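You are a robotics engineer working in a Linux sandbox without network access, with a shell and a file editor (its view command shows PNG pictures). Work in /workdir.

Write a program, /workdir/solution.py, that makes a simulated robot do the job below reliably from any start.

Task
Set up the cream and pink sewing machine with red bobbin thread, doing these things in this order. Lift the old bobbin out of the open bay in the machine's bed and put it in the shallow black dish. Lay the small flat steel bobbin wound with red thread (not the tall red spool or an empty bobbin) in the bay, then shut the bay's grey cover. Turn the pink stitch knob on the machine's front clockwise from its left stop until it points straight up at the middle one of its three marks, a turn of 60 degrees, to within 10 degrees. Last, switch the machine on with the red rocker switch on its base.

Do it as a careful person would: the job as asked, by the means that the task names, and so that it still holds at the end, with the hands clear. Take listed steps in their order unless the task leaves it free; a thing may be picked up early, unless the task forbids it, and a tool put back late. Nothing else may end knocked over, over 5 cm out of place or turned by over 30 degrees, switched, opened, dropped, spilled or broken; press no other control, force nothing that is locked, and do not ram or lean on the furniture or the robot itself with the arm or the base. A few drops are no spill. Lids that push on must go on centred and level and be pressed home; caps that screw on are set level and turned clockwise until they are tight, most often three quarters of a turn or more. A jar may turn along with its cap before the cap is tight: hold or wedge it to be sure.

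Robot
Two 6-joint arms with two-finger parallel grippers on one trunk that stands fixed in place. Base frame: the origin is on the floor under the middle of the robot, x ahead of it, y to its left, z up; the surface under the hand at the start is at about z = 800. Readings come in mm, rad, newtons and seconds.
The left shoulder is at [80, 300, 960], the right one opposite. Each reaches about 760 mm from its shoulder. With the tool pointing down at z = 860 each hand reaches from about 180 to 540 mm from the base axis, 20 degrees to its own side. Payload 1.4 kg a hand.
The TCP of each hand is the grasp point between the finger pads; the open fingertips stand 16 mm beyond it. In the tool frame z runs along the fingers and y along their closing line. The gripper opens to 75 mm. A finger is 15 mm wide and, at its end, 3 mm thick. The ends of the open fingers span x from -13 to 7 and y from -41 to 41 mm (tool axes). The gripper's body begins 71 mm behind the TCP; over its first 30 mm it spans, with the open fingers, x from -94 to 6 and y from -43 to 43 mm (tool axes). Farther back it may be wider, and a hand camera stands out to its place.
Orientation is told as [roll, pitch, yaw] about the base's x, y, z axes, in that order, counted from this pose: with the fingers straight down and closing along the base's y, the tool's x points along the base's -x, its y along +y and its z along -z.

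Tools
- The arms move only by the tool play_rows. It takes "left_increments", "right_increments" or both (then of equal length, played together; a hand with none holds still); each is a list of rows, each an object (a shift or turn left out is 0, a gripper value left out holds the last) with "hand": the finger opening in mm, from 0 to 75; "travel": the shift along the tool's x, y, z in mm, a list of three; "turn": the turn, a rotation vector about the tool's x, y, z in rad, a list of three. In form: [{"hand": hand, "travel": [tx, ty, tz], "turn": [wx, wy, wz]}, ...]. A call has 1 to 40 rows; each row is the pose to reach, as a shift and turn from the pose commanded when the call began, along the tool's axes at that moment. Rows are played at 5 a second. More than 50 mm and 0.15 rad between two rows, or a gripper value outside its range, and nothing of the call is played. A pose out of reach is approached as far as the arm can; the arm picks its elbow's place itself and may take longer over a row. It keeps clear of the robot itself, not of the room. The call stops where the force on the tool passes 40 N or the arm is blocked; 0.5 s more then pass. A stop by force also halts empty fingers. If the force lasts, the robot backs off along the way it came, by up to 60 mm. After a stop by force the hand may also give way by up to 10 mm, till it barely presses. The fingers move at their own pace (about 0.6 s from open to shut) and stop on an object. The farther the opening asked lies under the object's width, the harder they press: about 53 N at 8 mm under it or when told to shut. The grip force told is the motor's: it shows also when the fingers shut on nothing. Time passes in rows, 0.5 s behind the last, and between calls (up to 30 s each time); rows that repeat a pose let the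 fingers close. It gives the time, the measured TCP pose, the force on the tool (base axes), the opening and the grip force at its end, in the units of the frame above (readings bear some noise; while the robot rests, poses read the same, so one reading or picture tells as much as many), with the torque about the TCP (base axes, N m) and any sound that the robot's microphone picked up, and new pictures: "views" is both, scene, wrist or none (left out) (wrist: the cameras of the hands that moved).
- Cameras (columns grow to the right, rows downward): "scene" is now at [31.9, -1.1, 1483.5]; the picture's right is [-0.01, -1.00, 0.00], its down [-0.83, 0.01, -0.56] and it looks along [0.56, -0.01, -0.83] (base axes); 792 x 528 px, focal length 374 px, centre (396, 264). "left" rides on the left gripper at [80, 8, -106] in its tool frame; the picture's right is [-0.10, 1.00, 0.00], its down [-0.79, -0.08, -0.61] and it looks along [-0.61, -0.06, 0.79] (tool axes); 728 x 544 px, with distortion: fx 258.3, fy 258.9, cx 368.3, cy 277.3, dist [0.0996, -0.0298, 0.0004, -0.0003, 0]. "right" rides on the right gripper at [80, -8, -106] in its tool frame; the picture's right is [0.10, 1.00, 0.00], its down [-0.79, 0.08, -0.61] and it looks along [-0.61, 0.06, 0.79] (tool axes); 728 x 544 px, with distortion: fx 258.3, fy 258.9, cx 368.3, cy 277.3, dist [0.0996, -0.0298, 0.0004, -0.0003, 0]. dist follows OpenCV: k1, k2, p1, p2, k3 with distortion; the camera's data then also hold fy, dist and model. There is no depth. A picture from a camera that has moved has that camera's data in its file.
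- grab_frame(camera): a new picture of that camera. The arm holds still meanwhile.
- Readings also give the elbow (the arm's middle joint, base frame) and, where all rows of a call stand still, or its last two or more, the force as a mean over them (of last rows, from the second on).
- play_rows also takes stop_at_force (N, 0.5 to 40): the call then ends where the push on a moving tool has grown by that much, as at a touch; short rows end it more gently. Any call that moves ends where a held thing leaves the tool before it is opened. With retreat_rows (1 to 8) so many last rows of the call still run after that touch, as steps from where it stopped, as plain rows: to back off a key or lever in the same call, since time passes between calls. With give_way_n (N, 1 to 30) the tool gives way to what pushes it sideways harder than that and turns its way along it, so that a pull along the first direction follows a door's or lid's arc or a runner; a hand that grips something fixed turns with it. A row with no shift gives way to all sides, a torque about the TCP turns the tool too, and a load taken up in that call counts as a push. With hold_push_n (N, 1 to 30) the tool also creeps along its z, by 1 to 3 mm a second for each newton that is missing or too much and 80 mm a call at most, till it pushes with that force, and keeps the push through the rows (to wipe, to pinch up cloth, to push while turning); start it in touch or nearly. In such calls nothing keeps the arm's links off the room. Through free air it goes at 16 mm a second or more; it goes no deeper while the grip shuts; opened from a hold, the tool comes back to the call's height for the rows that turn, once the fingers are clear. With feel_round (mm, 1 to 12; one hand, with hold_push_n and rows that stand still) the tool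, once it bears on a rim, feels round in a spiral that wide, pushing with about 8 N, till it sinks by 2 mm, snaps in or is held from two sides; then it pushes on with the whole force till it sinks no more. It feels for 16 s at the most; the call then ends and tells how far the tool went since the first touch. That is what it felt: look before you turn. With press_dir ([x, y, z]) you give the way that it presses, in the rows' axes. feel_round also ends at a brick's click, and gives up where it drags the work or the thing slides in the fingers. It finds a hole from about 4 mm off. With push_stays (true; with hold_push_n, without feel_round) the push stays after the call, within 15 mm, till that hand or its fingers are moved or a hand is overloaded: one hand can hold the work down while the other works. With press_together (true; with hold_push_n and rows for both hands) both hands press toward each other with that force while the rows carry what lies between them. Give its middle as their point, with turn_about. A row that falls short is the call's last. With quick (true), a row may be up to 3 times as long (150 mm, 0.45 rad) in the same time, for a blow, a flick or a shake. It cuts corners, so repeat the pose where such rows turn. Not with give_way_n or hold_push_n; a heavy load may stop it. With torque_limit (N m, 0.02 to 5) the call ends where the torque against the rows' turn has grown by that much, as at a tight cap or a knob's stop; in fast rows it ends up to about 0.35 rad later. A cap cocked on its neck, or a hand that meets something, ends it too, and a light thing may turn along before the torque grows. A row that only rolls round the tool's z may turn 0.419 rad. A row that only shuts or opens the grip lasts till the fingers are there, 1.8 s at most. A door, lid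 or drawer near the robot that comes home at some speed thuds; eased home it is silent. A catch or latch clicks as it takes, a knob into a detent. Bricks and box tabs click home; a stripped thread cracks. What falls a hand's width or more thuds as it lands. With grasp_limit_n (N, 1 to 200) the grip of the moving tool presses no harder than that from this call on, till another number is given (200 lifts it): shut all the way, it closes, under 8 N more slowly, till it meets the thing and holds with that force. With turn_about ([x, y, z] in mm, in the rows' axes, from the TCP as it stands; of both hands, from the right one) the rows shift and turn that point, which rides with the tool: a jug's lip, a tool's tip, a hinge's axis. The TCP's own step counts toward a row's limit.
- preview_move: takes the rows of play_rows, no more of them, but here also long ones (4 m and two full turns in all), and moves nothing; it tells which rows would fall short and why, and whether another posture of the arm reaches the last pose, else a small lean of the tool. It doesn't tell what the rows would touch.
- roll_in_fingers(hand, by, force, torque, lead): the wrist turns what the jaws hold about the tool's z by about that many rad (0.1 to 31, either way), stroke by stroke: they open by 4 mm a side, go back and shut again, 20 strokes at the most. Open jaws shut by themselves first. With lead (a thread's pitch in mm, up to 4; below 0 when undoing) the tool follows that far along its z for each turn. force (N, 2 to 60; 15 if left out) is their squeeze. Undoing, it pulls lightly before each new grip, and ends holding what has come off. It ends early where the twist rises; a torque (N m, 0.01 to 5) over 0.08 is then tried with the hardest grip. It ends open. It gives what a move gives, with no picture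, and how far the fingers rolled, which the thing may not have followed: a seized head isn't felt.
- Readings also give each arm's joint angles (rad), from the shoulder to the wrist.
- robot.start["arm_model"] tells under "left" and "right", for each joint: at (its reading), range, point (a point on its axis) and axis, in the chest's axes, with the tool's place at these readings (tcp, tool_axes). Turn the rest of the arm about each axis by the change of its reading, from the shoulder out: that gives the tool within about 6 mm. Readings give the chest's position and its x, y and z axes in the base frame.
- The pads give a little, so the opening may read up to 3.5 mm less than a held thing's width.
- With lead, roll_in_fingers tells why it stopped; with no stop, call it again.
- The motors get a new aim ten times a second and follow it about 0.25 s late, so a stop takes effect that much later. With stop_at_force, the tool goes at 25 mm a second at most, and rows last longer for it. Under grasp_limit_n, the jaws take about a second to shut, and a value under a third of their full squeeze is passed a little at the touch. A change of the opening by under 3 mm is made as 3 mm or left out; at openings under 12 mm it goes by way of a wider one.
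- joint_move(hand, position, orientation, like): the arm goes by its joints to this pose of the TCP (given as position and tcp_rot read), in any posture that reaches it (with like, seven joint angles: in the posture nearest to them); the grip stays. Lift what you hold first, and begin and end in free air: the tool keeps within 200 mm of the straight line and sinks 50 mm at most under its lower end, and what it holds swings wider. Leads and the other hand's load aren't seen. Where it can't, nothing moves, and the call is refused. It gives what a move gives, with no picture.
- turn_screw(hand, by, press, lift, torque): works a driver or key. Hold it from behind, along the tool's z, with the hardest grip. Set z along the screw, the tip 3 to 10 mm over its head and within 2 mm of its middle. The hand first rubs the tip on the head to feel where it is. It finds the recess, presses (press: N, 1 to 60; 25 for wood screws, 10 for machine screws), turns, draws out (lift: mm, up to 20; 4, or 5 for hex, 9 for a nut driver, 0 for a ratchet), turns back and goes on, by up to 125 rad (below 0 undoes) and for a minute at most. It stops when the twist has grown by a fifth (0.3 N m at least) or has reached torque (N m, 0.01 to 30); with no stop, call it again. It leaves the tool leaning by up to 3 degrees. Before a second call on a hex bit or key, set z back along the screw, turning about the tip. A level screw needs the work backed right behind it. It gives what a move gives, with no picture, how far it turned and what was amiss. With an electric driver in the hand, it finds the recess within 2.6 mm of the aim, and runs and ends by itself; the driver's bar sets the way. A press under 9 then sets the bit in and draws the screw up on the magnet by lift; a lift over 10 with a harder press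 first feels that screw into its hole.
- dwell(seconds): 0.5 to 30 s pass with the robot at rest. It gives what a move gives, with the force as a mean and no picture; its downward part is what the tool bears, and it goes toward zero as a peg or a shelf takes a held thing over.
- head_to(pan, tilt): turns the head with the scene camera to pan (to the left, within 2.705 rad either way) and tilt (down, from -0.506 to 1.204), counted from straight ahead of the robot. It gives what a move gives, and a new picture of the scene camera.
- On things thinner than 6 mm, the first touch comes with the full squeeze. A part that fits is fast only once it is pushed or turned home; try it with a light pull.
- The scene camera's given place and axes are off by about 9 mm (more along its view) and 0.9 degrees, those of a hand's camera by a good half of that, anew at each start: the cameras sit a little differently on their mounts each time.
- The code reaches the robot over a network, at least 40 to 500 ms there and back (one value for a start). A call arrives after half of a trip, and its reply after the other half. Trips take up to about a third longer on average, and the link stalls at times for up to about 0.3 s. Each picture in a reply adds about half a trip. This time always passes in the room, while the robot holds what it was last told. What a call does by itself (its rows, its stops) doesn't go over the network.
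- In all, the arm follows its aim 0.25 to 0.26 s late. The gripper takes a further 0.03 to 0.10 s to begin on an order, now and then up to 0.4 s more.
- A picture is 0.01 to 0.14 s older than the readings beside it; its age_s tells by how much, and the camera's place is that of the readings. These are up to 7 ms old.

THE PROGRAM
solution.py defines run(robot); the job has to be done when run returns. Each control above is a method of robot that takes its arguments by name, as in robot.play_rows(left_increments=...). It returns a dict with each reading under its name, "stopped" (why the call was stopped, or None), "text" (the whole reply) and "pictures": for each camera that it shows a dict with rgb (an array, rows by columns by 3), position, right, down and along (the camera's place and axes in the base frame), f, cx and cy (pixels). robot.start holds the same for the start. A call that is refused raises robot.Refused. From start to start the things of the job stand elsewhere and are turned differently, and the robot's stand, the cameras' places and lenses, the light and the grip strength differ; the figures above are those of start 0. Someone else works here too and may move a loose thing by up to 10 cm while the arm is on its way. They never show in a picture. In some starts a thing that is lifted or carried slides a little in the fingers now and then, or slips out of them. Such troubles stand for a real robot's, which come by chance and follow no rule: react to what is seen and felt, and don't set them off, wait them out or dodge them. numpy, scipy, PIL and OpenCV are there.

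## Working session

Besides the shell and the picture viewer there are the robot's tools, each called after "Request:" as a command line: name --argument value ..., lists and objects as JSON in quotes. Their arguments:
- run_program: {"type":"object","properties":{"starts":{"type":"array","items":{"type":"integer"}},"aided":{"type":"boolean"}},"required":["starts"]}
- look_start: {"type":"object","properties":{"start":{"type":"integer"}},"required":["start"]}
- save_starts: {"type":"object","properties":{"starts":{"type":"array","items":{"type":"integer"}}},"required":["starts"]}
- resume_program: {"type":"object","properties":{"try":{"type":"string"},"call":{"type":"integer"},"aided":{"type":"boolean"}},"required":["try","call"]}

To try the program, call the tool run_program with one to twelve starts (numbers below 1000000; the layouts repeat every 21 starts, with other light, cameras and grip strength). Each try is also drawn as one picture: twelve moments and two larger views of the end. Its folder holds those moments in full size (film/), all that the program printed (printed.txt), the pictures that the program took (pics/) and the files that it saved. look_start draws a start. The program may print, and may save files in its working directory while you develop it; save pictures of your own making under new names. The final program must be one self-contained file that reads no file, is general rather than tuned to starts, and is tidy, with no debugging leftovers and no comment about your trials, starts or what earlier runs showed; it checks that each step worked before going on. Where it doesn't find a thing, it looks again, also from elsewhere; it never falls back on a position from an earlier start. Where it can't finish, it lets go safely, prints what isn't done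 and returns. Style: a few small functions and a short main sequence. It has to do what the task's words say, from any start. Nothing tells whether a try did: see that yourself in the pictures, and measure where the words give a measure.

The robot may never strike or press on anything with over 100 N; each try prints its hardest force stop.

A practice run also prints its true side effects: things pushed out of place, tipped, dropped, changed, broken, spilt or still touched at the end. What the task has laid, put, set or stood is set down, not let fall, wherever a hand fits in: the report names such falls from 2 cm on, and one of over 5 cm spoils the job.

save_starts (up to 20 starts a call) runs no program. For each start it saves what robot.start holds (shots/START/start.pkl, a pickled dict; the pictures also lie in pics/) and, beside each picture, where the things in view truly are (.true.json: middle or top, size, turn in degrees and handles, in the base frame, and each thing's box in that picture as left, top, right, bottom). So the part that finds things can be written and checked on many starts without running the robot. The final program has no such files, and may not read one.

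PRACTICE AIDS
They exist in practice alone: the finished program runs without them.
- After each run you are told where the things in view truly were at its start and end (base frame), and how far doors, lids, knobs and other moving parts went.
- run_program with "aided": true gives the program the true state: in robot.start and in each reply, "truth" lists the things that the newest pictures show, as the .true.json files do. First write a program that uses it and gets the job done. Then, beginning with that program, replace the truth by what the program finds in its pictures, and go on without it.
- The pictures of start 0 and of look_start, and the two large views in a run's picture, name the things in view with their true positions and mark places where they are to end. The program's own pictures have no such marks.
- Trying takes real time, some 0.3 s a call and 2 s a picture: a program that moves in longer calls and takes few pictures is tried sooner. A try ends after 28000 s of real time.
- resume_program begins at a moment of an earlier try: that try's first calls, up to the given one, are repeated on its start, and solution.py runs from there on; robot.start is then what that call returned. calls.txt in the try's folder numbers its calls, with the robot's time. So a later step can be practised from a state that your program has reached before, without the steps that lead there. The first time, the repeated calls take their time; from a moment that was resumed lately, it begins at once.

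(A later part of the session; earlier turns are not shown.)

View /workdir/dev/m0.png

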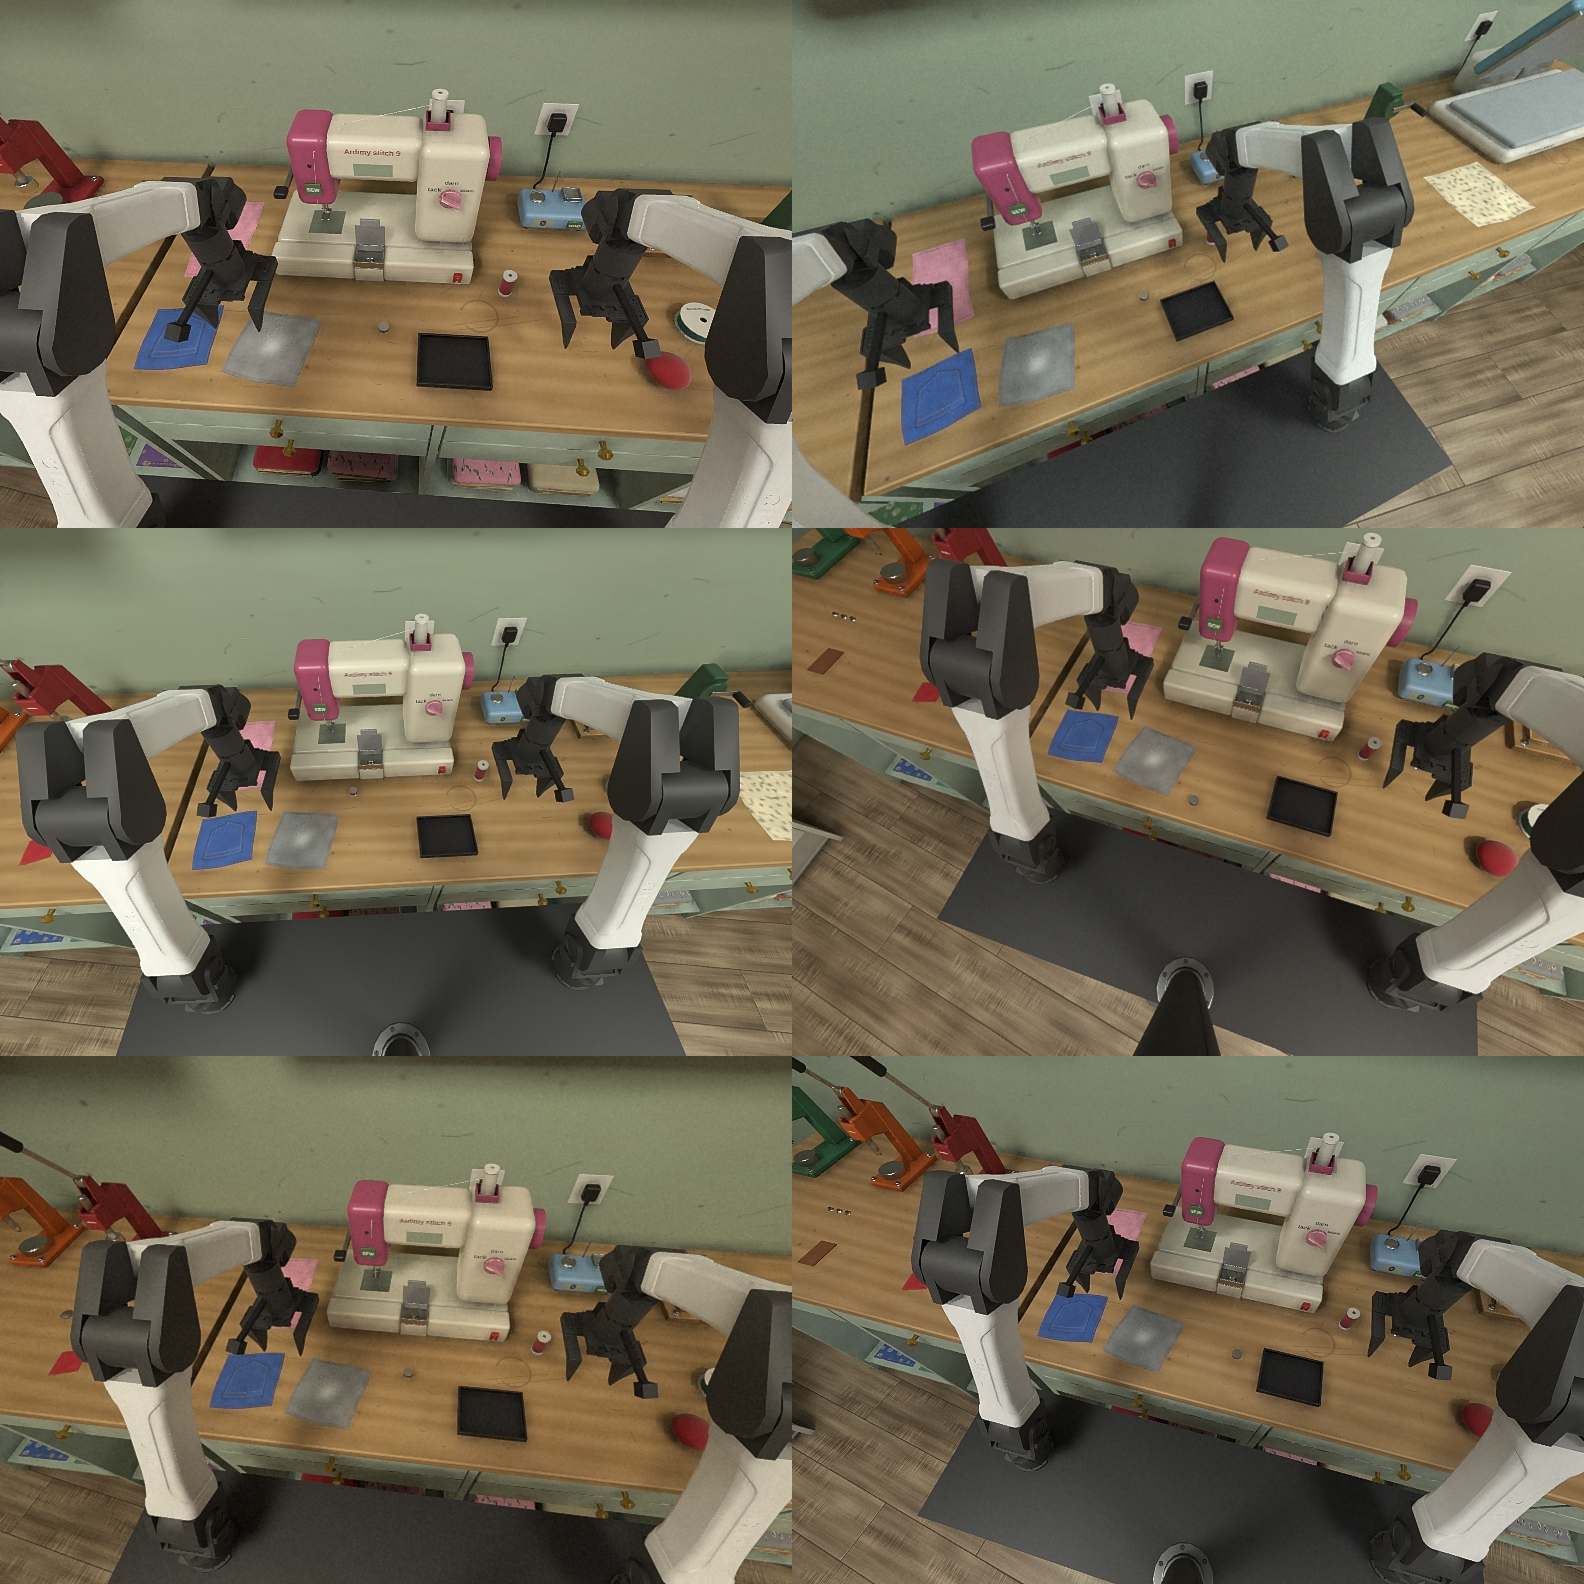

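```bash
cd /workdir; python3 -c "
from PIL import Image
im=Image.new('RGB',(1600,1400))
im.paste(Image.open('shots/4/pics/000_scene.png').crop((350,0,670,240)).resize((1120,840),Image.LANCZOS),(0,0))
im.paste(Image.open('shots/8/pics/000_scene.png'),(0,850))
im.paste(Image.open('shots/29/pics/000_scene.png'),(800,850))
im.save('dev/a.png')
im=Image.new('RGB',(728*2,544*2))
for i,(s,c) in enumerate([(3,'left'),(3,'right'),(2,'left'),(2,'right')]):
    im.paste(Image.open(f'shots/{s}/pics/000_{c}.png'),(728*(i%2),544*(i//2)))
im.save('dev/b.png')
"; cat shots/8/pics/000_scene.true.json; echo; cat shots/8/pics/000_right.true.json
```

```text
{"time_s": 0.0, "things": [{"name": "fitted bobbin", "centre": [590.0, 190.0, 849.0], "size": [21.0, 21.0, 12.0], "yaw": 90.0, "tilt": 0, "foot_top_z": [843.0, 854.0], "box": [406, 217, 414, 226]}, {"name": "coin dish", "top": [390.0, 20.0, 804.0], "size": [118.0, 88.0], "yaw": 90.0}, {"name": "red bobbin", "centre": [361.0, 221.0, 806.0], "size": [21.0, 21.0, 12.0], "yaw": 114.0, "tilt": 0, "foot_top_z": [800.0, 811.0], "box": [362, 294, 371, 304]}, {"name": "bobbin bay", "top": [590.0, 190.0, 843.0], "size": [52.0, 42.0], "yaw": -90.0}, {"name": "bobbin cover", "centre": [619.0, 190.0, 896.0], "handles": [[624.0, 190.0, 916.0]], "moves": "turns", "axis": [0.0, 1.0, 0.0], "pivot": [612.0, 190.0, 862.0], "now": 100.0, "shut_open": [0.0, 100.0], "box": [402, 190, 426, 215]}, {"name": "stitch dial", "centre": [613.0, 40.0, 990.0], "handles": [[606.0, 40.0, 990.0]], "moves": "turns", "axis": [1.0, 0.0, 0.0], "pivot": [620.0, 40.0, 990.0], "now": 0.0, "shut_open": [0.0, 120.0], "box": [471, 179, 489, 198]}, {"name": "sewing machine power switch", "centre": [562.0, 10.0, 829.0], "handles": [[557.0, 10.0, 828.0]], "moves": "turns", "axis": [0.0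, 1.0, 0.0], "pivot": [565.0, 10.0, 830.0], "now": -12.0, "shut_open": [-12.0, 12.0], "box": [470, 248, 479, 257]}, {"name": "pin cushion", "centre": [391.0, -351.0, 819.0], "corners": [[363.0, -374.0, 818.0], [415.0, -378.0, 817.0], [419.0, -329.0, 818.0], [372.0, -324.0, 816.0]], "top_z": 839.0, "box": [612, 351, 651, 386]}, {"name": "worn knee panel", "centre": [402.0, 353.0, 801.0], "corners": [[326.0, 296.0, 801.0], [461.0, 271.0, 801.0], [481.0, 408.0, 801.0], [346.0, 432.0, 801.0]], "top_z": 804.0, "own_corners": [[461.0, 271.0, 801.0], [481.0, 408.0, 801.0], [346.0, 432.0, 801.0], [326.0, 296.0, 801.0]], "lies_open": 1.0, "box": [285, 246, 363, 303]}, {"name": "empty bobbin", "centre": [565.0, -250.0, 806.0], "size": [21.0, 21.0, 12.0], "yaw": -90.0, "tilt": 0, "foot_top_z": [800.0, 811.0], "box": [574, 282, 585, 292]}, {"name": "stock ribbon reel", "centre": [495.0, -450.0, 812.0], "size": [80.0, 76.0, 24.0], "yaw": -90.0, "tilt": 0, "foot_top_z": [800.0, 824.0], "box": [660, 322, 702, 359]}, {"name": "empty bobbin", "centre": [565.0, -210.0, 806.0], "size": [21.0, 21.0, 12.0], "yaw": -90.0, "tilt": 0, "foot_top_z": [800.0, 811.0], "box": [557, 277, 567, 287]}, {"name": "sewing bench upper left drawer", "centre": [465.0, -255.0, 689.0], "handles": [[275.0, -255.0, 710.0]], "moves": "slides", "axis": [-1.0, 0.0, 0.0], "now": 0.0, "shut_open": [0.0, 328.0], "box": [433, 361, 710, 460]}, {"name": "sewing bench upper far left drawer", "centre": [465.0, 335.0, 689.0], "handles": [[275.0, 335.0, 710.0]], "moves": "slides", "axis": [-1.0, 0.0, 0.0], "now": 0.0, "shut_open": [0.0, 328.0], "box": [252, 298, 425, 368]}, {"name": "denim pocket", "centre": [411.0, 532.0, 801.0], "corners": [[340.0, 589.0, 801.0], [358.0, 462.0, 801.0], [485.0, 474.0, 801.0], [468.0, 601.0,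 801.0]], "top_z": 803.0, "own_corners": [[485.0, 474.0, 801.0], [468.0, 601.0, 801.0], [340.0, 589.0, 801.0], [358.0, 462.0, 801.0]], "lies_open": 1.0, "box": [254, 229, 298, 273]}, {"name": "sewing machine sew key", "centre": [627.0, 292.0, 990.0], "handles": [[625.0, 292.0, 990.0]], "moves": "slides", "axis": [1.0, 0.0, 0.0], "now": -0.0, "shut_open": [0.0, 3.0], "box": [370, 154, 382, 166]}]}
{"time_s": 0.0, "things": [{"name": "fitted bobbin", "centre": [590.0, 190.0, 849.0], "size": [21.0, 21.0, 12.0], "yaw": 90.0, "tilt": 0, "foot_top_z": [843.0, 854.0], "box": [727, 418, 748, 426]}, {"name": "coin dish", "top": [390.0, 20.0, 804.0], "size": [118.0, 88.0], "yaw": 90.0}, {"name": "red bobbin", "centre": [361.0, 221.0, 806.0], "size": [21.0, 21.0, 12.0], "yaw": 114.0, "tilt": 0, "foot_top_z": [800.0, 811.0]}, {"name": "bobbin bay", "top": [590.0, 190.0, 843.0], "size": [52.0, 42.0], "yaw": -90.0}, {"name": "bobbin cover", "centre": [619.0, 190.0, 896.0], "handles": [[624.0, 190.0, 916.0]], "moves": "turns", "axis": [0.0, 1.0, 0.0], "pivot": [612.0, 190.0, 862.0], "now": 100.0, "shut_open": [0.0, 100.0], "box": [704, 433, 755, 497]}, {"name": "stitch dial", "centre": [613.0, 40.0, 990.0], "handles": [[606.0, 40.0, 990.0]], "moves": "turns", "axis": [1.0, 0.0, 0.0], "pivot": [620.0, 40.0, 990.0], "now": 0.0, "shut_open": [0.0, 120.0], "box": [674, 548, 711, 567]}, {"name": "sewing machine power switch", "centre": [562.0, 10.0, 829.0], "handles": [[557.0, 10.0, 828.0]], "moves": "turns", "axis": [0.0, 1.0, 0.0], "pivot": [565.0, 10.0, 830.0], "now": -12.0, "shut_open": [-12.0, 12.0], "box": [591, 364, 625, 390]}, {"name": "pin cushion", "centre": [391.0, -351.0, 819.0], "corners": [[363.0, -374.0, 818.0], [415.0, -378.0, 817.0], [419.0, -329.0, 818.0], [372.0, -324.0,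 816.0]], "top_z": 839.0, "box": [237, 123, 348, 234]}, {"name": "worn knee panel", "centre": [402.0, 353.0, 801.0], "corners": [[326.0, 296.0, 801.0], [461.0, 271.0, 801.0], [481.0, 408.0, 801.0], [346.0, 432.0, 801.0]], "top_z": 804.0, "own_corners": [[461.0, 271.0, 801.0], [481.0, 408.0, 801.0], [346.0, 432.0, 801.0], [326.0, 296.0, 801.0]], "lies_open": 1.0}, {"name": "empty bobbin", "centre": [565.0, -250.0, 806.0], "size": [21.0, 21.0, 12.0], "yaw": -90.0, "tilt": 0, "foot_top_z": [800.0, 811.0], "box": [378, 325, 395, 343]}, {"name": "stock ribbon reel", "centre": [495.0, -450.0, 812.0], "size": [80.0, 76.0, 24.0], "yaw": -90.0, "tilt": 0, "foot_top_z": [800.0, 824.0], "box": [122, 228, 240, 313]}, {"name": "empty bobbin", "centre": [565.0, -210.0, 806.0], "size": [21.0, 21.0, 12.0], "yaw": -90.0, "tilt": 0, "foot_top_z": [800.0, 811.0], "box": [410, 328, 428, 346]}, {"name": "sewing bench upper left drawer", "centre": [465.0, -255.0, 689.0], "handles": [[275.0, -255.0, 710.0]], "moves": "slides", "axis": [-1.0, 0.0, 0.0], "now": 0.0, "shut_open": [0.0, 328.0]}, {"name": "sewing bench upper far left drawer", "centre": [465.0, 335.0, 689.0], "handles": [[275.0, 335.0, 710.0]], "moves": "slides", "axis": [-1.0, 0.0, 0.0], "now": 0.0, "shut_open": [0.0, 328.0]}, {"name": "denim pocket", "centre": [411.0, 532.0, 801.0], "corners": [[340.0, 589.0, 801.0], [358.0, 462.0, 801.0], [485.0, 474.0, 801.0], [468.0, 601.0, 801.0]], "top_z": 803.0, "own_corners": [[485.0, 474.0, 801.0], [468.0, 601.0, 801.0], [340.0, 589.0, 801.0], [358.0, 462.0, 801.0]], "lies_open": 1.0}, {"name": "sewing machine sew key", "centre": [627.0, 292.0, 990.0], "handles": [[625.0, 292.0, 990.0]], "moves": "slides", "axis": [1.0, 0.0, 0.0], "now": -0.0, "shut_open": [0.0, 3.0]}]}
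```

View /workdir/dev/a.png

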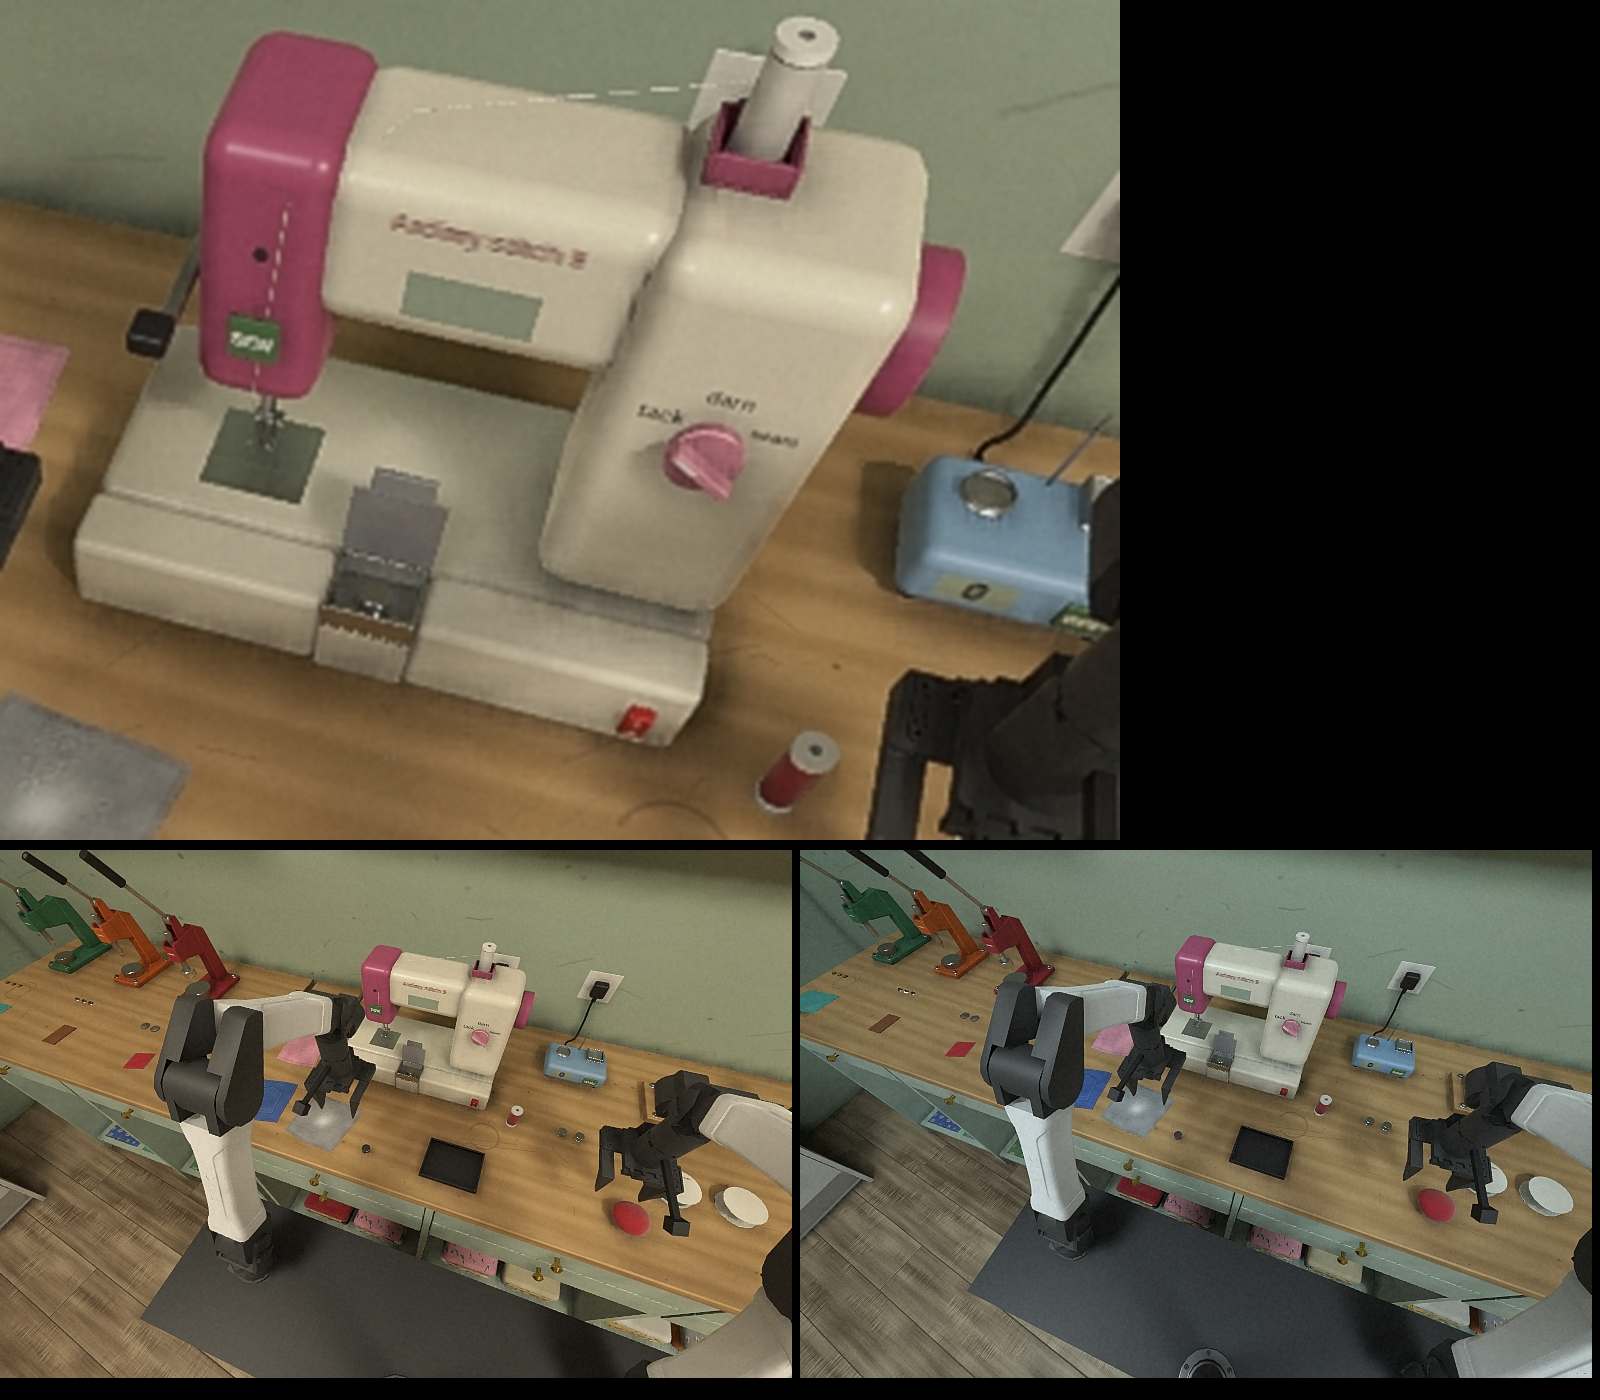

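View /workdir/dev/b.png

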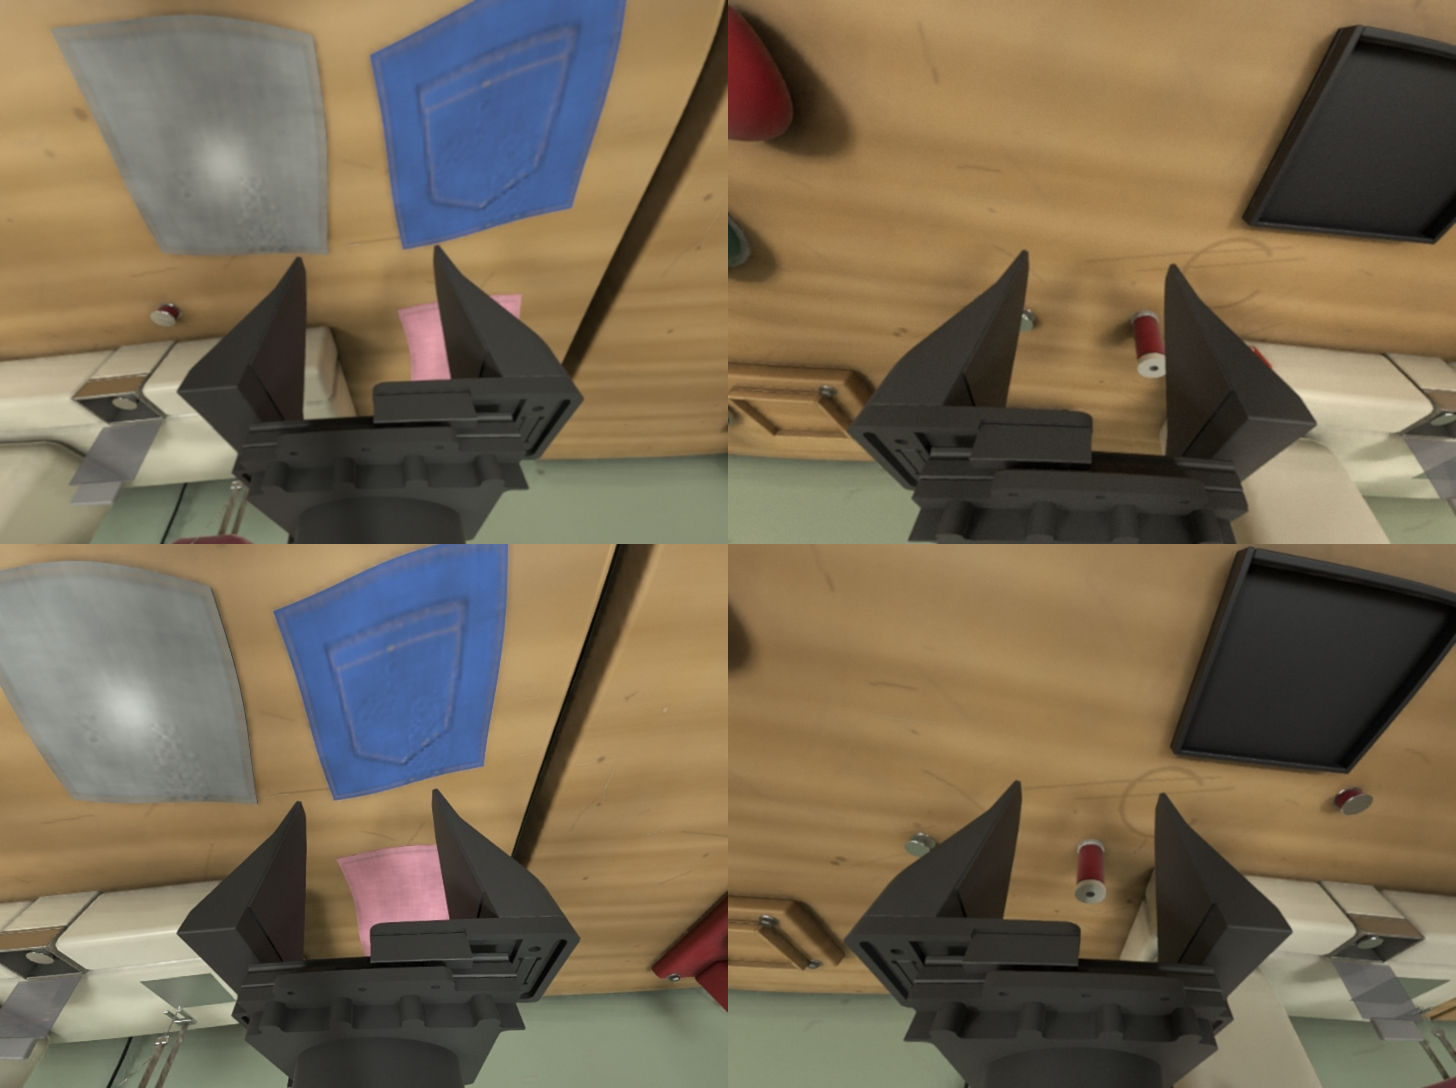

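```bash
cd /workdir; cat > dev/kin.py <<'E'
import numpy as np,pickle
from scipy.spatial.transform import Rotation as Ro
from scipy.optimize import least_squares
st0=pickle.load(open('/workdir/shots/0/start.pkl','rb'))
R0=np.diag([-1.,1,-1])
def rpy(r,p,y): return Ro.from_euler('xyz',[r,p,y]).as_matrix()@R0
def fk(hand,q,model=st0['arm_model'],pts=False):
    m=model[hand];R=np.eye(3);t=np.zeros(3);P=[];A=[]
    for i in range(7):
        a=np.array(m['axis'][i]);p=np.array(m['point'][i])
        P.append(R@p+t+[0,0,960]);A.append(R@a)
        if not a.any(): continue
        Ri=Ro.from_rotvec(a/np.linalg.norm(a)*(q[i]-m['at'][i])).as_matrix()
        t=R@(p-Ri@p)+t;R=R@Ri
    T=Ro.from_matrix(np.array(m['tool_axes']).T).as_matrix()
    o=(R@np.array(m['tcp'])+t+[0,0,960],R@T)
    return o+(np.array(P),np.array(A)) if pts else o
def ik(hand,p,R,q0=None):
    m=st0['arm_model'][hand];idx=[0,1,3,4,5,6]
    q0=np.array(m['at']) if q0 is None else np.array(q0)
    rg=np.array(m['range'])[idx]
    def f(x):
        q=np.zeros(7);q[idx]=x;pp,RR=fk(hand,q)
        return np.r_[pp-p,200*Ro.from_matrix(RR@R.T).as_rotvec()]
    s=least_squares(f,q0[idx],bounds=(rg[:,0],rg[:,1]))
    q=np.zeros(7);q[idx]=s.x
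    return q,np.linalg.norm(s.fun)
if __name__=='__main__':
    np.set_printoptions(precision=2,suppress=True,linewidth=150)
    for hand,name,ps,pit in [('left','bay',[(540,-10,852),(640,40,852),(590,190,852)],[0,20,30,45]),('left','dish',[(340,-180,815),(440,-130,815),(440,-130,900)],[0,20,30,45]),('left','red',[(269,30,810),(415,-86,810),(567,83,810),(361,221,810),(269,30,900)],[0,20,30,45]),
      ('right','bay',[(540,-10,852),(640,40,852),(590,190,852)],[20,30,45]),
      ('right','knob',[(556,-160,990),(656,-110,990),(606,40,990),(456,-160,990)],[60,75,90]),('right','sw',[(507,-190,830),(607,-140,830),(557,10,830),(430,-190,860)],[45,60,75,90])]:
        for p in ps:
            for a in pit:
                q,e=ik(hand,np.array(p),rpy(0,-np.radians(a),0));print(hand,name,p,a,q,round(e,1))
E
python3 dev/kin.py
```

```text
left bay (540, -10, 852) 0 [0.53 1.32 0.   0.24 1.36 1.57 0.55] 56.6
left bay (540, -10, 852) 20 [0.59 1.32 0.   0.24 1.25 1.76 0.56] 11.3
left bay (540, -10, 852) 30 [0.62 1.06 0.   0.77 0.88 1.87 0.55] 0.0
left bay (540, -10, 852) 45 [0.67 0.83 0.   1.29 0.35 2.02 0.51] 0.0
left bay (640, 40, 852) 0 [0.39 1.34 0.   0.24 1.18 1.57 0.42] 98.3
left bay (640, 40, 852) 20 [0.43 1.35 0.   0.24 1.05 1.71 0.4 ] 48.9
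left bay (640, 40, 852) 30 [0.45 1.35 0.   0.24 0.97 1.79 0.38] 24.4
left bay (640, 40, 852) 45 [0.48 1.12 0.   0.77 0.53 1.91 0.36] 0.0
left bay (590, 190, 852) 0 [0.19 1.32 0.   0.24 1.43 1.57 0.19] 41.7
left bay (590, 190, 852) 20 [0.21 1.05 0.   0.75 1.   1.64 0.2 ] 0.0
left bay (590, 190, 852) 30 [0.22 0.83 0.   1.2  0.6  1.68 0.19] 0.0
left bay (590, 190, 852) 45 [0.24 0.66 0.   1.63 0.09 1.74 0.17] 0.0
left dish (340, -180, 815) 0 [0.98 1.39 0.   0.24 1.39 1.57 0.99] 32.7
left dish (340, -180, 815) 20 [1.07 1.38 0.   0.24 1.33 1.87 1.04] 5.3
left dish (340, -180, 815) 30 [1.12 1.18 0.   0.66 1.05 2.04 1.06] 0.0
left dish (340, -180, 815) 45 [1.19 1.04 0.   1.02 0.73 2.29 1.05] 0.0
left dish (440, -130, 815) 0 [0.79 1.39 0.   0.24 1.32 1.57 0.82] 48.3
left dish (440, -130, 815) 20 [0.87 1.39 0.   0.24 1.24 1.83 0.83] 12.3
left dish (440, -130, 815) 30 [0.91 1.22 0.   0.59 0.99 1.98 0.84] 0.0
left dish (440, -130, 815) 45 [0.97 1.01 0.   1.1  0.52 2.19 0.8 ] 0.0
left dish (440, -130, 900) 0 [0.79 1.24 0.   0.24 1.43 1.56 0.82] 62.0
left dish (440, -130, 900) 20 [0.87 1.23 0.   0.24 1.34 1.83 0.82] 26.3
left dish (440, -130, 900) 30 [0.91 1.23 0.   0.24 1.29 1.97 0.83] 8.8
left dish (440, -130, 900) 45 [0.97 0.93 0.   0.89 0.8  2.19 0.8 ] 0.0
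left red (269, 30, 810) 0 [0.82 0.55 0.   1.83 0.76 1.57 0.82] 0.0
left red (269, 30, 810) 20 [0.95 0.37 0.   2.09 0.47 1.85 0.92] 0.0
left red (269, 30, 810) 30 [1.03 0.32 0.   2.2  0.33 2.01 0.96] 0.0
left red (269, 30, 810) 45 [1.14 0.3  0.   2.34 0.11 2.27 1.  ] 0.0
left red (415, -86, 810) 0 [0.77 1.4  0.   0.24 1.44 1.57 0.78] 17.1
left red (415, -86, 810) 20 [0.85 1.04 0.   0.93 0.93 1.83 0.82] 0.0
left red (415, -86, 810) 30 [0.89 0.91 0.   1.2  0.68 1.97 0.82] 0.0
left red (415, -86, 810) 45 [0.96 0.81 0.   1.49 0.32 2.19 0.79] 0.0
left red (567, 83, 810) 0 [0.37 1.4  0.   0.24 1.35 1.57 0.38] 40.7
left red (567, 83, 810) 20 [0.42 1.16 0.   0.71 0.95 1.71 0.39] 0.0
left red (567, 83, 810) 30 [0.44 0.95 0.   1.15 0.56 1.78 0.39] 0.0
left red (567, 83, 810) 45 [0.48 0.79 0.   1.56 0.06 1.9  0.35] 0.0
left red (361, 221, 810) 0 [0.23 0.5  0.   1.91 0.73 1.57 0.22] 0.0
left red (361, 221, 810) 20 [0.27 0.23 0.   2.29 0.28 1.66 0.25] 0.0
left red (361, 221, 810) 30 [0.3  0.14 0.   2.47 0.03 1.72 0.26] 0.0
left red (361, 221, 810) 45 [ 0.35  0.07  0.    2.73 -0.41  1.82  0.25] 0.0
left red (269, 30, 900) 0 [0.82 0.41 0.   1.65 1.08 1.57 0.82] 0.0
left red (269, 30, 900) 20 [0.95 0.21 0.   1.9  0.82 1.85 0.92] 0.0
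left red (269, 30, 900) 30 [1.03 0.14 0.   2.01 0.7  2.01 0.96] 0.0
left red (269, 30, 900) 45 [1.14 0.07 0.   2.17 0.5  2.27 1.  ] 0.0
right bay (540, -10, 852) 20 [0.56 1.31 0.   0.24 1.27 1.75 0.53] 4.4
right bay (540, -10, 852) 30 [0.59 0.98 0.   0.92 0.8  1.85 0.52] 0.0
right bay (540, -10, 852) 45 [0.64 0.78 0.   1.39 0.29 2.   0.48] 0.0
right bay (640, 40, 852) 20 [0.54 1.37 0.   0.24 0.95 1.74 0.49] 73.0
right bay (640, 40, 852) 30 [0.56 1.38 0.   0.24 0.88 1.83 0.47] 49.9
right bay (640, 40, 852) 45 [0.6  1.4  0.   0.24 0.75 1.97 0.43] 16.3
right bay (590, 190, 852) 20 [0.76 1.39 0.   0.24 0.83 1.8  0.68] 107.5
right bay (590, 190, 852) 30 [0.79 1.41 0.   0.24 0.76 1.91 0.64] 88.0
right bay (590, 190, 852) 45 [0.83 1.44 0.   0.24 0.62 2.08 0.56] 59.9
right knob (556, -160, 990) 60 [0.36 0.28 0.   1.79 0.06 1.88 0.19] 0.0
right knob (556, -160, 990) 75 [ 0.38  0.23  0.    2.08 -0.46  1.94  0.1 ] 0.0
right knob (556, -160, 990) 90 [ 0.4   0.32  0.    2.26 -1.01  1.97  0.  ] 0.0
right knob (656, -110, 990) 60 [0.38 0.73 0.   1.11 0.29 1.9  0.2 ] 0.0
right knob (656, -110, 990) 75 [ 0.4   0.63  0.    1.5  -0.27  1.96  0.11] 0.0
right knob (656, -110, 990) 90 [ 0.42  0.66  0.    1.71 -0.8   1.99  0.  ] 0.0
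right knob (606, 40, 990) 60 [0.68 0.95 0.   0.69 0.57 2.14 0.38] 0.0
right knob (606, 40, 990) 75 [ 0.71  0.78  0.    1.23 -0.09  2.25  0.22] 0.0
right knob (606, 40, 990) 90 [ 0.73  0.8   0.    1.47 -0.69  2.3   0.  ] 0.0
right knob (456, -160, 990) 60 [ 0.47 -0.06  0.    2.16  0.05  1.98  0.25] 0.0
right knob (456, -160, 990) 75 [ 0.52 -0.1   0.    2.43 -0.46  2.07  0.15] 0.0
right knob (456, -160, 990) 90 [ 0.55  0.03  0.    2.63 -1.09  2.12  0.  ] 0.0
right sw (507, -190, 830) 45 [ 0.3   0.45  0.    2.07 -0.15  1.78  0.21] 0.0
right sw (507, -190, 830) 60 [ 0.33  0.46  0.    2.32 -0.66  1.85  0.17] 0.0
right sw (507, -190, 830) 75 [ 0.35  0.61  0.    2.47 -1.23  1.91  0.1 ] 0.0
right sw (507, -190, 830) 90 [ 0.38  0.74  0.    2.47 -1.54  1.96  0.04] 22.6
right sw (607, -140, 830) 45 [0.33 0.8  0.   1.46 0.12 1.81 0.24] 0.0
right sw (607, -140, 830) 60 [ 0.36  0.75  0.    1.77 -0.39  1.88  0.19] 0.0
right sw (607, -140, 830) 75 [ 0.38  0.81  0.    1.95 -0.91  1.94  0.1 ] 0.0
right sw (607, -140, 830) 90 [ 0.4   0.99  0.    1.99 -1.41  1.97  0.  ] 0.0
right sw (557, 10, 830) 45 [0.65 0.92 0.   1.23 0.32 2.01 0.49] 0.0
right sw (557, 10, 830) 60 [ 0.69  0.84  0.    1.55 -0.18  2.16  0.39] 0.0
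right sw (557, 10, 830) 75 [ 0.73  0.89  0.    1.75 -0.72  2.27  0.23] 0.0
right sw (557, 10, 830) 90 [ 0.75  1.05  0.    1.79 -1.27  2.32  0.  ] 0.0
right sw (430, -190, 860) 45 [ 0.37  0.14  0.    2.35 -0.1   1.83  0.27] 0.0
right sw (430, -190, 860) 60 [ 0.42  0.14  0.    2.59 -0.6   1.93  0.22] 0.0
right sw (430, -190, 860) 75 [ 0.46  0.34  0.    2.77 -1.24  2.02  0.13] 0.0
right sw (430, -190, 860) 90 [ 0.5   0.46  0.    2.79 -1.54  2.08  0.07] 28.2
```

```bash
cd /workdir; cat > dev/lib.py <<'E'
import numpy as np, pickle, cv2, time
from scipy.spatial.transform import Rotation as Ro
np.set_printoptions(precision=2,suppress=True,linewidth=170)
R0=np.diag([-1.,1,-1])
def rpy(r,p,y): return Ro.from_euler('xyz',[r,p,y]).as_matrix()@R0
def att(pitch,yaw=0,roll=0):
    return rpy(0,-np.radians(pitch),np.radians(yaw))@Ro.from_euler('z',roll,degrees=True).as_matrix()
LOG=[]
def log(tag,r,**k):
    r=dict(r);r['tag']=tag;r.update(k)
    if r.get('pictures'):
        r['pictures']={c:{a:(cv2.imencode('.png',b)[1] if a=='rgb' else b) for a,b in p.items()} for c,p in r['pictures'].items()}
    LOG.append(r)
def dump(): pickle.dump(LOG,open('log.pkl','wb'))
class Arm:
    def __init__(s,robot,side):
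        s.robot,s.side=robot,side; s.read(robot.start); s.cp,s.cR=s.p.copy(),s.R.copy()
    def read(s,r):
        s.r=r;s.p=np.array(r[s.side+'_position']);s.R=rpy(*r[s.side+'_tcp_rot']);s.F=np.array(r[s.side+'_wrist_force']);s.gap=r[s.side+'_finger_gap']
    def go(s,p=None,R=None,hand=None,step=30,astep=.12,hold=1,tag='',**k):
        p=s.cp if p is None else np.array(p,float);R=s.cR if R is None else R
        d=s.cR.T@(p-s.cp);w=Ro.from_matrix(s.cR.T@R).as_rotvec()
        n=max(1,int(np.ceil(max(np.linalg.norm(d)/step,np.linalg.norm(w)/astep))))
        rows=[dict(travel=(d*min(i,n)/n).tolist(),turn=(w*min(i,n)/n).tolist()) for i in range(1,n+1+hold)]
        if hand is not None:
            for x in rows:x['hand']=hand
        r=s.robot.play_rows(**{s.side+'_increments':rows},**k)
        s.cp,s.cR=p.copy(),R.copy();s.read(r)
        print(tag,s.side,'t',r['t'],'cmd',p,'err',s.p-p,'rot',np.degrees(Ro.from_matrix(s.R@R.T).as_rotvec()),'F',s.F,'T',r[s.side+'_torque'],'gap',s.gap,r[s.side+'_grip_force'],r['stopped'])
        log(tag,r,cp=s.cp.copy(),cR=s.cR.copy(),side=s.side)
        return r
def thing(r,name,key='centre'):
    tr=r['truth']
    if isinstance(tr,dict): tr=tr.get('things',tr)
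    for t in tr:
        if t['name']==name and key in t: return np.array(t[key])
E
cat > dev/e1.py <<'E'
def run(robot):
    st=robot.start; log('start',st)
    print(type(st['truth']), str(st['truth'])[:600])
    bay=thing(st,'bobbin bay','top')
    L,Rr=Arm(robot,'left'),Arm(robot,'right')
    r=L.go([380,250,950],att(45),views='wrist',tag='a'); print(r['text']); print(list(r.keys())); print(r['truth'])
    L.go(bay+[-120,0,110],att(45),views='both',tag='b',hand=36)
    L.go(bay+[-60,0,70],att(45),views='wrist',tag='c')
    L.go(bay+[-30,0,50],att(45),views='both',tag='d')
    Rr.go(bay+[-130,-230,90],att(60,70),views='wrist',tag='side')
    Rr.go(bay+[-100,-170,70],att(70,70),views='wrist',tag='side2')
    Rr.go(bay+[-130,-230,90],att(60,70),tag='side')
    L.go(bay+[-150,180,110],att(45),tag='away')
    k=bay+[23,-150,147]
    Rr.go(k+[-140,0,0],att(90),views='wrist',tag='k1',hand=30)
    Rr.go(k+[-60,0,0],att(90),views='both',tag='k2')
    s=bay+[-33,-180,-14]
    Rr.go(s+[-100,0,90],att(55),views='wrist',tag='s1',hand=0)
    Rr.go(s+[-45,0,35],att(55),views='both',tag='s2')
    dump()
E
cat dev/lib.py dev/e1.py > solution.py
```

```text
(no output)
```

Request:
run_program --starts '[3]' --aided true

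```text
start 3: the program ran to its end; ended at 30 s after 12 calls; force stops 0; side effects: none; picture: runs/003_start3/film.png
truly, at the start (base frame, mm): fitted bobbin middle [540.0, 40.0, 849.0], turned 90.0 degrees; coin dish top [340.0, -130.0, 804.0], turned 90.0 degrees; red bobbin middle [475.0, 88.0, 806.0], turned -13.0 degrees; bobbin bay top [540.0, 40.0, 843.0], turned -90.0 degrees; bobbin cover middle [569.0, 40.0, 896.0], turned to 100.0 degrees (shut 0.0, open 100.0); stitch dial middle [563.0, -110.0, 990.0], turned to 0.0 degrees (shut 0.0, open 120.0); sewing machine power switch middle [512.0, -140.0, 829.0], turned to -12.0 degrees (shut -12.0, open 12.0); denim pocket middle [361.0, 382.0, 801.0], its own corners [[435.0, 324.0, 801.0], [418.0, 451.0, 801.0], [290.0, 439.0, 801.0], [308.0, 312.0, 801.0]], 100% lying open; red thread spool middle [505.0, -240.0, 827.0], turned -90.0 degrees; worn knee panel middle [352.0, 203.0, 801.0], its own corners [[411.0, 121.0, 801.0], [431.0, 258.0, 801.0], [296.0, 282.0, 801.0], [276.0, 146.0, 801.0]], 100% lying open; empty bobbin middle [515.0, -360.0, 806.0], turned -90.0 degrees; coin dish middle [340.0, -130.0, 807.0], turned 90.0 degrees; pin cushion middle [341.0, -501.0, 819.0]; sewing bench upper left drawer middle [415.0, -405.0, 689.0], slid to 0.0 (shut 0.0, open 328.0); sewing bench upper far left drawer middle [415.0, 185.0, 689.0], slid to 0.0 (shut 0.0, open 328.0); presser foot lever middle [572.0, 192.0, 1000.0], turned to 0.2 degrees (shut 0.0, open 50.0)
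truly, at the end (base frame, mm): fitted bobbin middle [540.0, 40.0, 849.0], turned 90.0 degrees; coin dish top [340.0, -130.0, 804.0], turned 90.0 degrees; red bobbin middle [475.0, 88.0, 806.0], turned -13.0 degrees; bobbin bay top [540.0, 40.0, 843.0], turned -90.0 degrees; bobbin cover middle [569.0, 40.0, 896.0], turned to 100.0 degrees (shut 0.0, open 100.0); stitch dial middle [563.0, -110.0, 990.0], turned to 0.0 degrees (shut 0.0, open 120.0); sewing machine power switch middle [512.0, -140.0, 829.0], turned to -12.0 degrees (shut -12.0, open 12.0); red thread spool middle [505.0, -240.0, 827.0], turned -90.0 degrees; coin dish middle [340.0, -130.0, 807.0], turned 90.0 degrees; worn knee panel middle [352.0, 203.0, 801.0], its own corners [[411.0, 121.0, 801.0], [431.0, 258.0, 801.0], [296.0, 282.0, 801.0], [276.0, 146.0, 801.0]], 100% lying open; presser foot lever middle [572.0, 192.0, 1000.0], turned to 0.2 degrees (shut 0.0, open 50.0); sewing machine sew key middle [577.0, 142.0, 990.0], slid to -0.0 (shut 0.0, open 3.0); denim pocket middle [361.0, 382.0, 801.0], its own corners [[435.0, 324.0, 801.0], [418.0, 451.0, 801.0], [290.0, 439.0, 801.0], [308.0, 312.0, 801.0]], 100% lying open; empty bobbin middle [515.0, -360.0, 806.0], turned -90.0 degrees; sewing machine middle [625.0, 35.0, 952.0], turned -90.0 degrees; sewing machine needle bar middle [617.0, 140.0, 914.0], slid to -0.0 (shut 0.0, open 12.0)
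truly, parts that move: bobbin cover turns from 0 (shut) to 100 (open) degrees: 100 at the start, 100 to 100 on the way, 100 at the end; stitch dial turns from 0 (shut) to 120 (open) degrees: 0 at the start, 0 to 0 on the way, 0 at the end; sewing machine power switch turns from -12 (shut) to 12 (open) degrees: -12 at the start, -12 to -12 on the way, -12 at the end; sewing bench upper left drawer slides from 0 (shut) to 328 (open) mm: 0 at the start, 0 to 0 on the way, 0 at the end; sewing bench upper far left drawer slides from 0 (shut) to 328 (open) mm: 0 at the start, 0 to 0 on the way, 0 at the end; presser foot lever turns from 0 (shut) to 50 (open) degrees: 0.2 at the start, 0.2 to 0.2 on the way, 0.2 at the end; sewing machine sew key slides from 0 (shut) to 3 (open) mm: -0 at the start, -0 to -0 on the way, -0 at the end; sewing machine needle bar slides from 0 (shut) to 12 (open) mm: -0 at the start, -0 to -0 on the way, -0 at the end
': 1.0}, {'name': 'coin dish', 'centre': [340.0, -130.0, 807.0], 'size': [130.0, 100.0, 14.0], 'yaw': 90.0, 'tilt': 0, 'foot_top_z': [800.0, 814.0]}, {'name': 'presser foot lever', 'centre': [572.0, 192.0, 1000.0], 'handles': [[553.0, 195.0, 1000.0]], 'moves': 'turns', 'axis': [0.0, -1.0, 0.0], 'pivot': [630.0, 188.0, 1000.0], 'now': 0.2, 'shut_open': [0.0, 50.0]}, {'name': 'pin cushion', 'centre': [341.0, -501.0, 819.0], 'corners': [[313.0, -524.0, 818.0], [365.0, -528.0, 817.0], [369.0, -479.0, 818.0], [322.0, -474.0, 816.0]], 'top_z': 839.0}, {'name': 'sewing bench upper left drawer', 'centre': [415.0, -405.0, 689.0], 'handles': [[225.0, -405.0, 710.0]], 'moves': 'slides', 'axis': [-1.0, 0.0, 0.0], 'now': 0.0, 'shut_open': [0.0, 328.0]}, {'name': 'sewing machine sew key', 'centre': [577.0, 142.0, 990.0], 'handles': [[575.0, 142.0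, 990.0]], 'moves': 'slides', 'axis': [1.0, 0.0, 0.0], 'now': -0.0, 'shut_open': [0.0, 3.0]}]
b left t 5.3 cmd [420.  40. 953.] err [-0.9  2.1  1.6] rot [-0.28 -0.03 -0.4 ] F [-3.   4.  -1.7] T [-0.03, 0.01, -0.03] gap 36.0 0.1 None
c left t 7.4 cmd [480.  40. 913.] err [-2.6  3.2  1.8] rot [ 0.2   0.19 -0.03] F [-3.9  2.9  0.1] T [-0.01, 0.0, 0.01] gap 36.0 0.1 None
d left t 9.0 cmd [510.  40. 893.] err [-3.4  1.4  1.5] rot [0.28 0.19 0.11] F [-5.2  4.  -0.1] T [0.03, 0.01, 0.02] gap 36.0 0.0 None
side right t 13.1 cmd [ 410. -190.  933.] err [ 1.2 -0.3  2.3] rot [-0.66 -0.28 -0.37] F [0.  0.5 1.5] T [0.03, 0.08, -0.06] gap 75.0 0.0 None
side2 right t 15.0 cmd [ 440. -130.  913.] err [ 3.3 -1.2  3.8] rot [-0.48 -0.75 -0.46] F [-0.3 -0.8  2. ] T [-0.09, 0.06, -0.04] gap 75.0 0.0 None
side right t 16.9 cmd [ 410. -190.  933.] err [-1.5  1.2 -6.1] rot [0.45 0.9  0.03] F [ 0.2  0.7 -1.9] T [0.05, -0.02, -0.01] gap 75.0 0.0 None
away left t 19.6 cmd [390. 220. 953.] err [ 3.2 -0.8  1.4] rot [-0.2  -0.32  0.2 ] F [ 2.9 -1.3  0.7] T [0.0, -0.04, 0.06] gap 36.0 0.1 None
k1 right t 22.9 cmd [ 423. -110.  990.] err [-0.7 -0.2 -1.8] rot [-0.44  0.24  0.11] F [-0.8 -2.3  0.7] T [-0.04, 0.02, 0.04] gap 30.1 0.1 None
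k2 right t 24.9 cmd [ 503. -110.  990.] err [-1.4 -0.1  2.8] rot [ 0.11 -0.67 -0.11] F [-2.7 -3.5  2.1] T [-0.02, 0.02, -0.02] gap 30.1 0.0 None
s1 right t 27.6 cmd [ 407. -140.  919.] err [-0.3 -1.4 -5.2] rot [-0.8   0.5   0.19] F [-0.1  1.1 -2.3] T [0.0, -0.08, 0.0] gap 0.0 40.4 None
s2 right t 29.5 cmd [ 462. -140.  864.] err [-3.4 -0.7  0.2] rot [-0.13  0.28 -0.19] F [-3.5 -0.9  0.4] T [-0.03, 0.06, -0.04] gap 0.0 40.0 None
```

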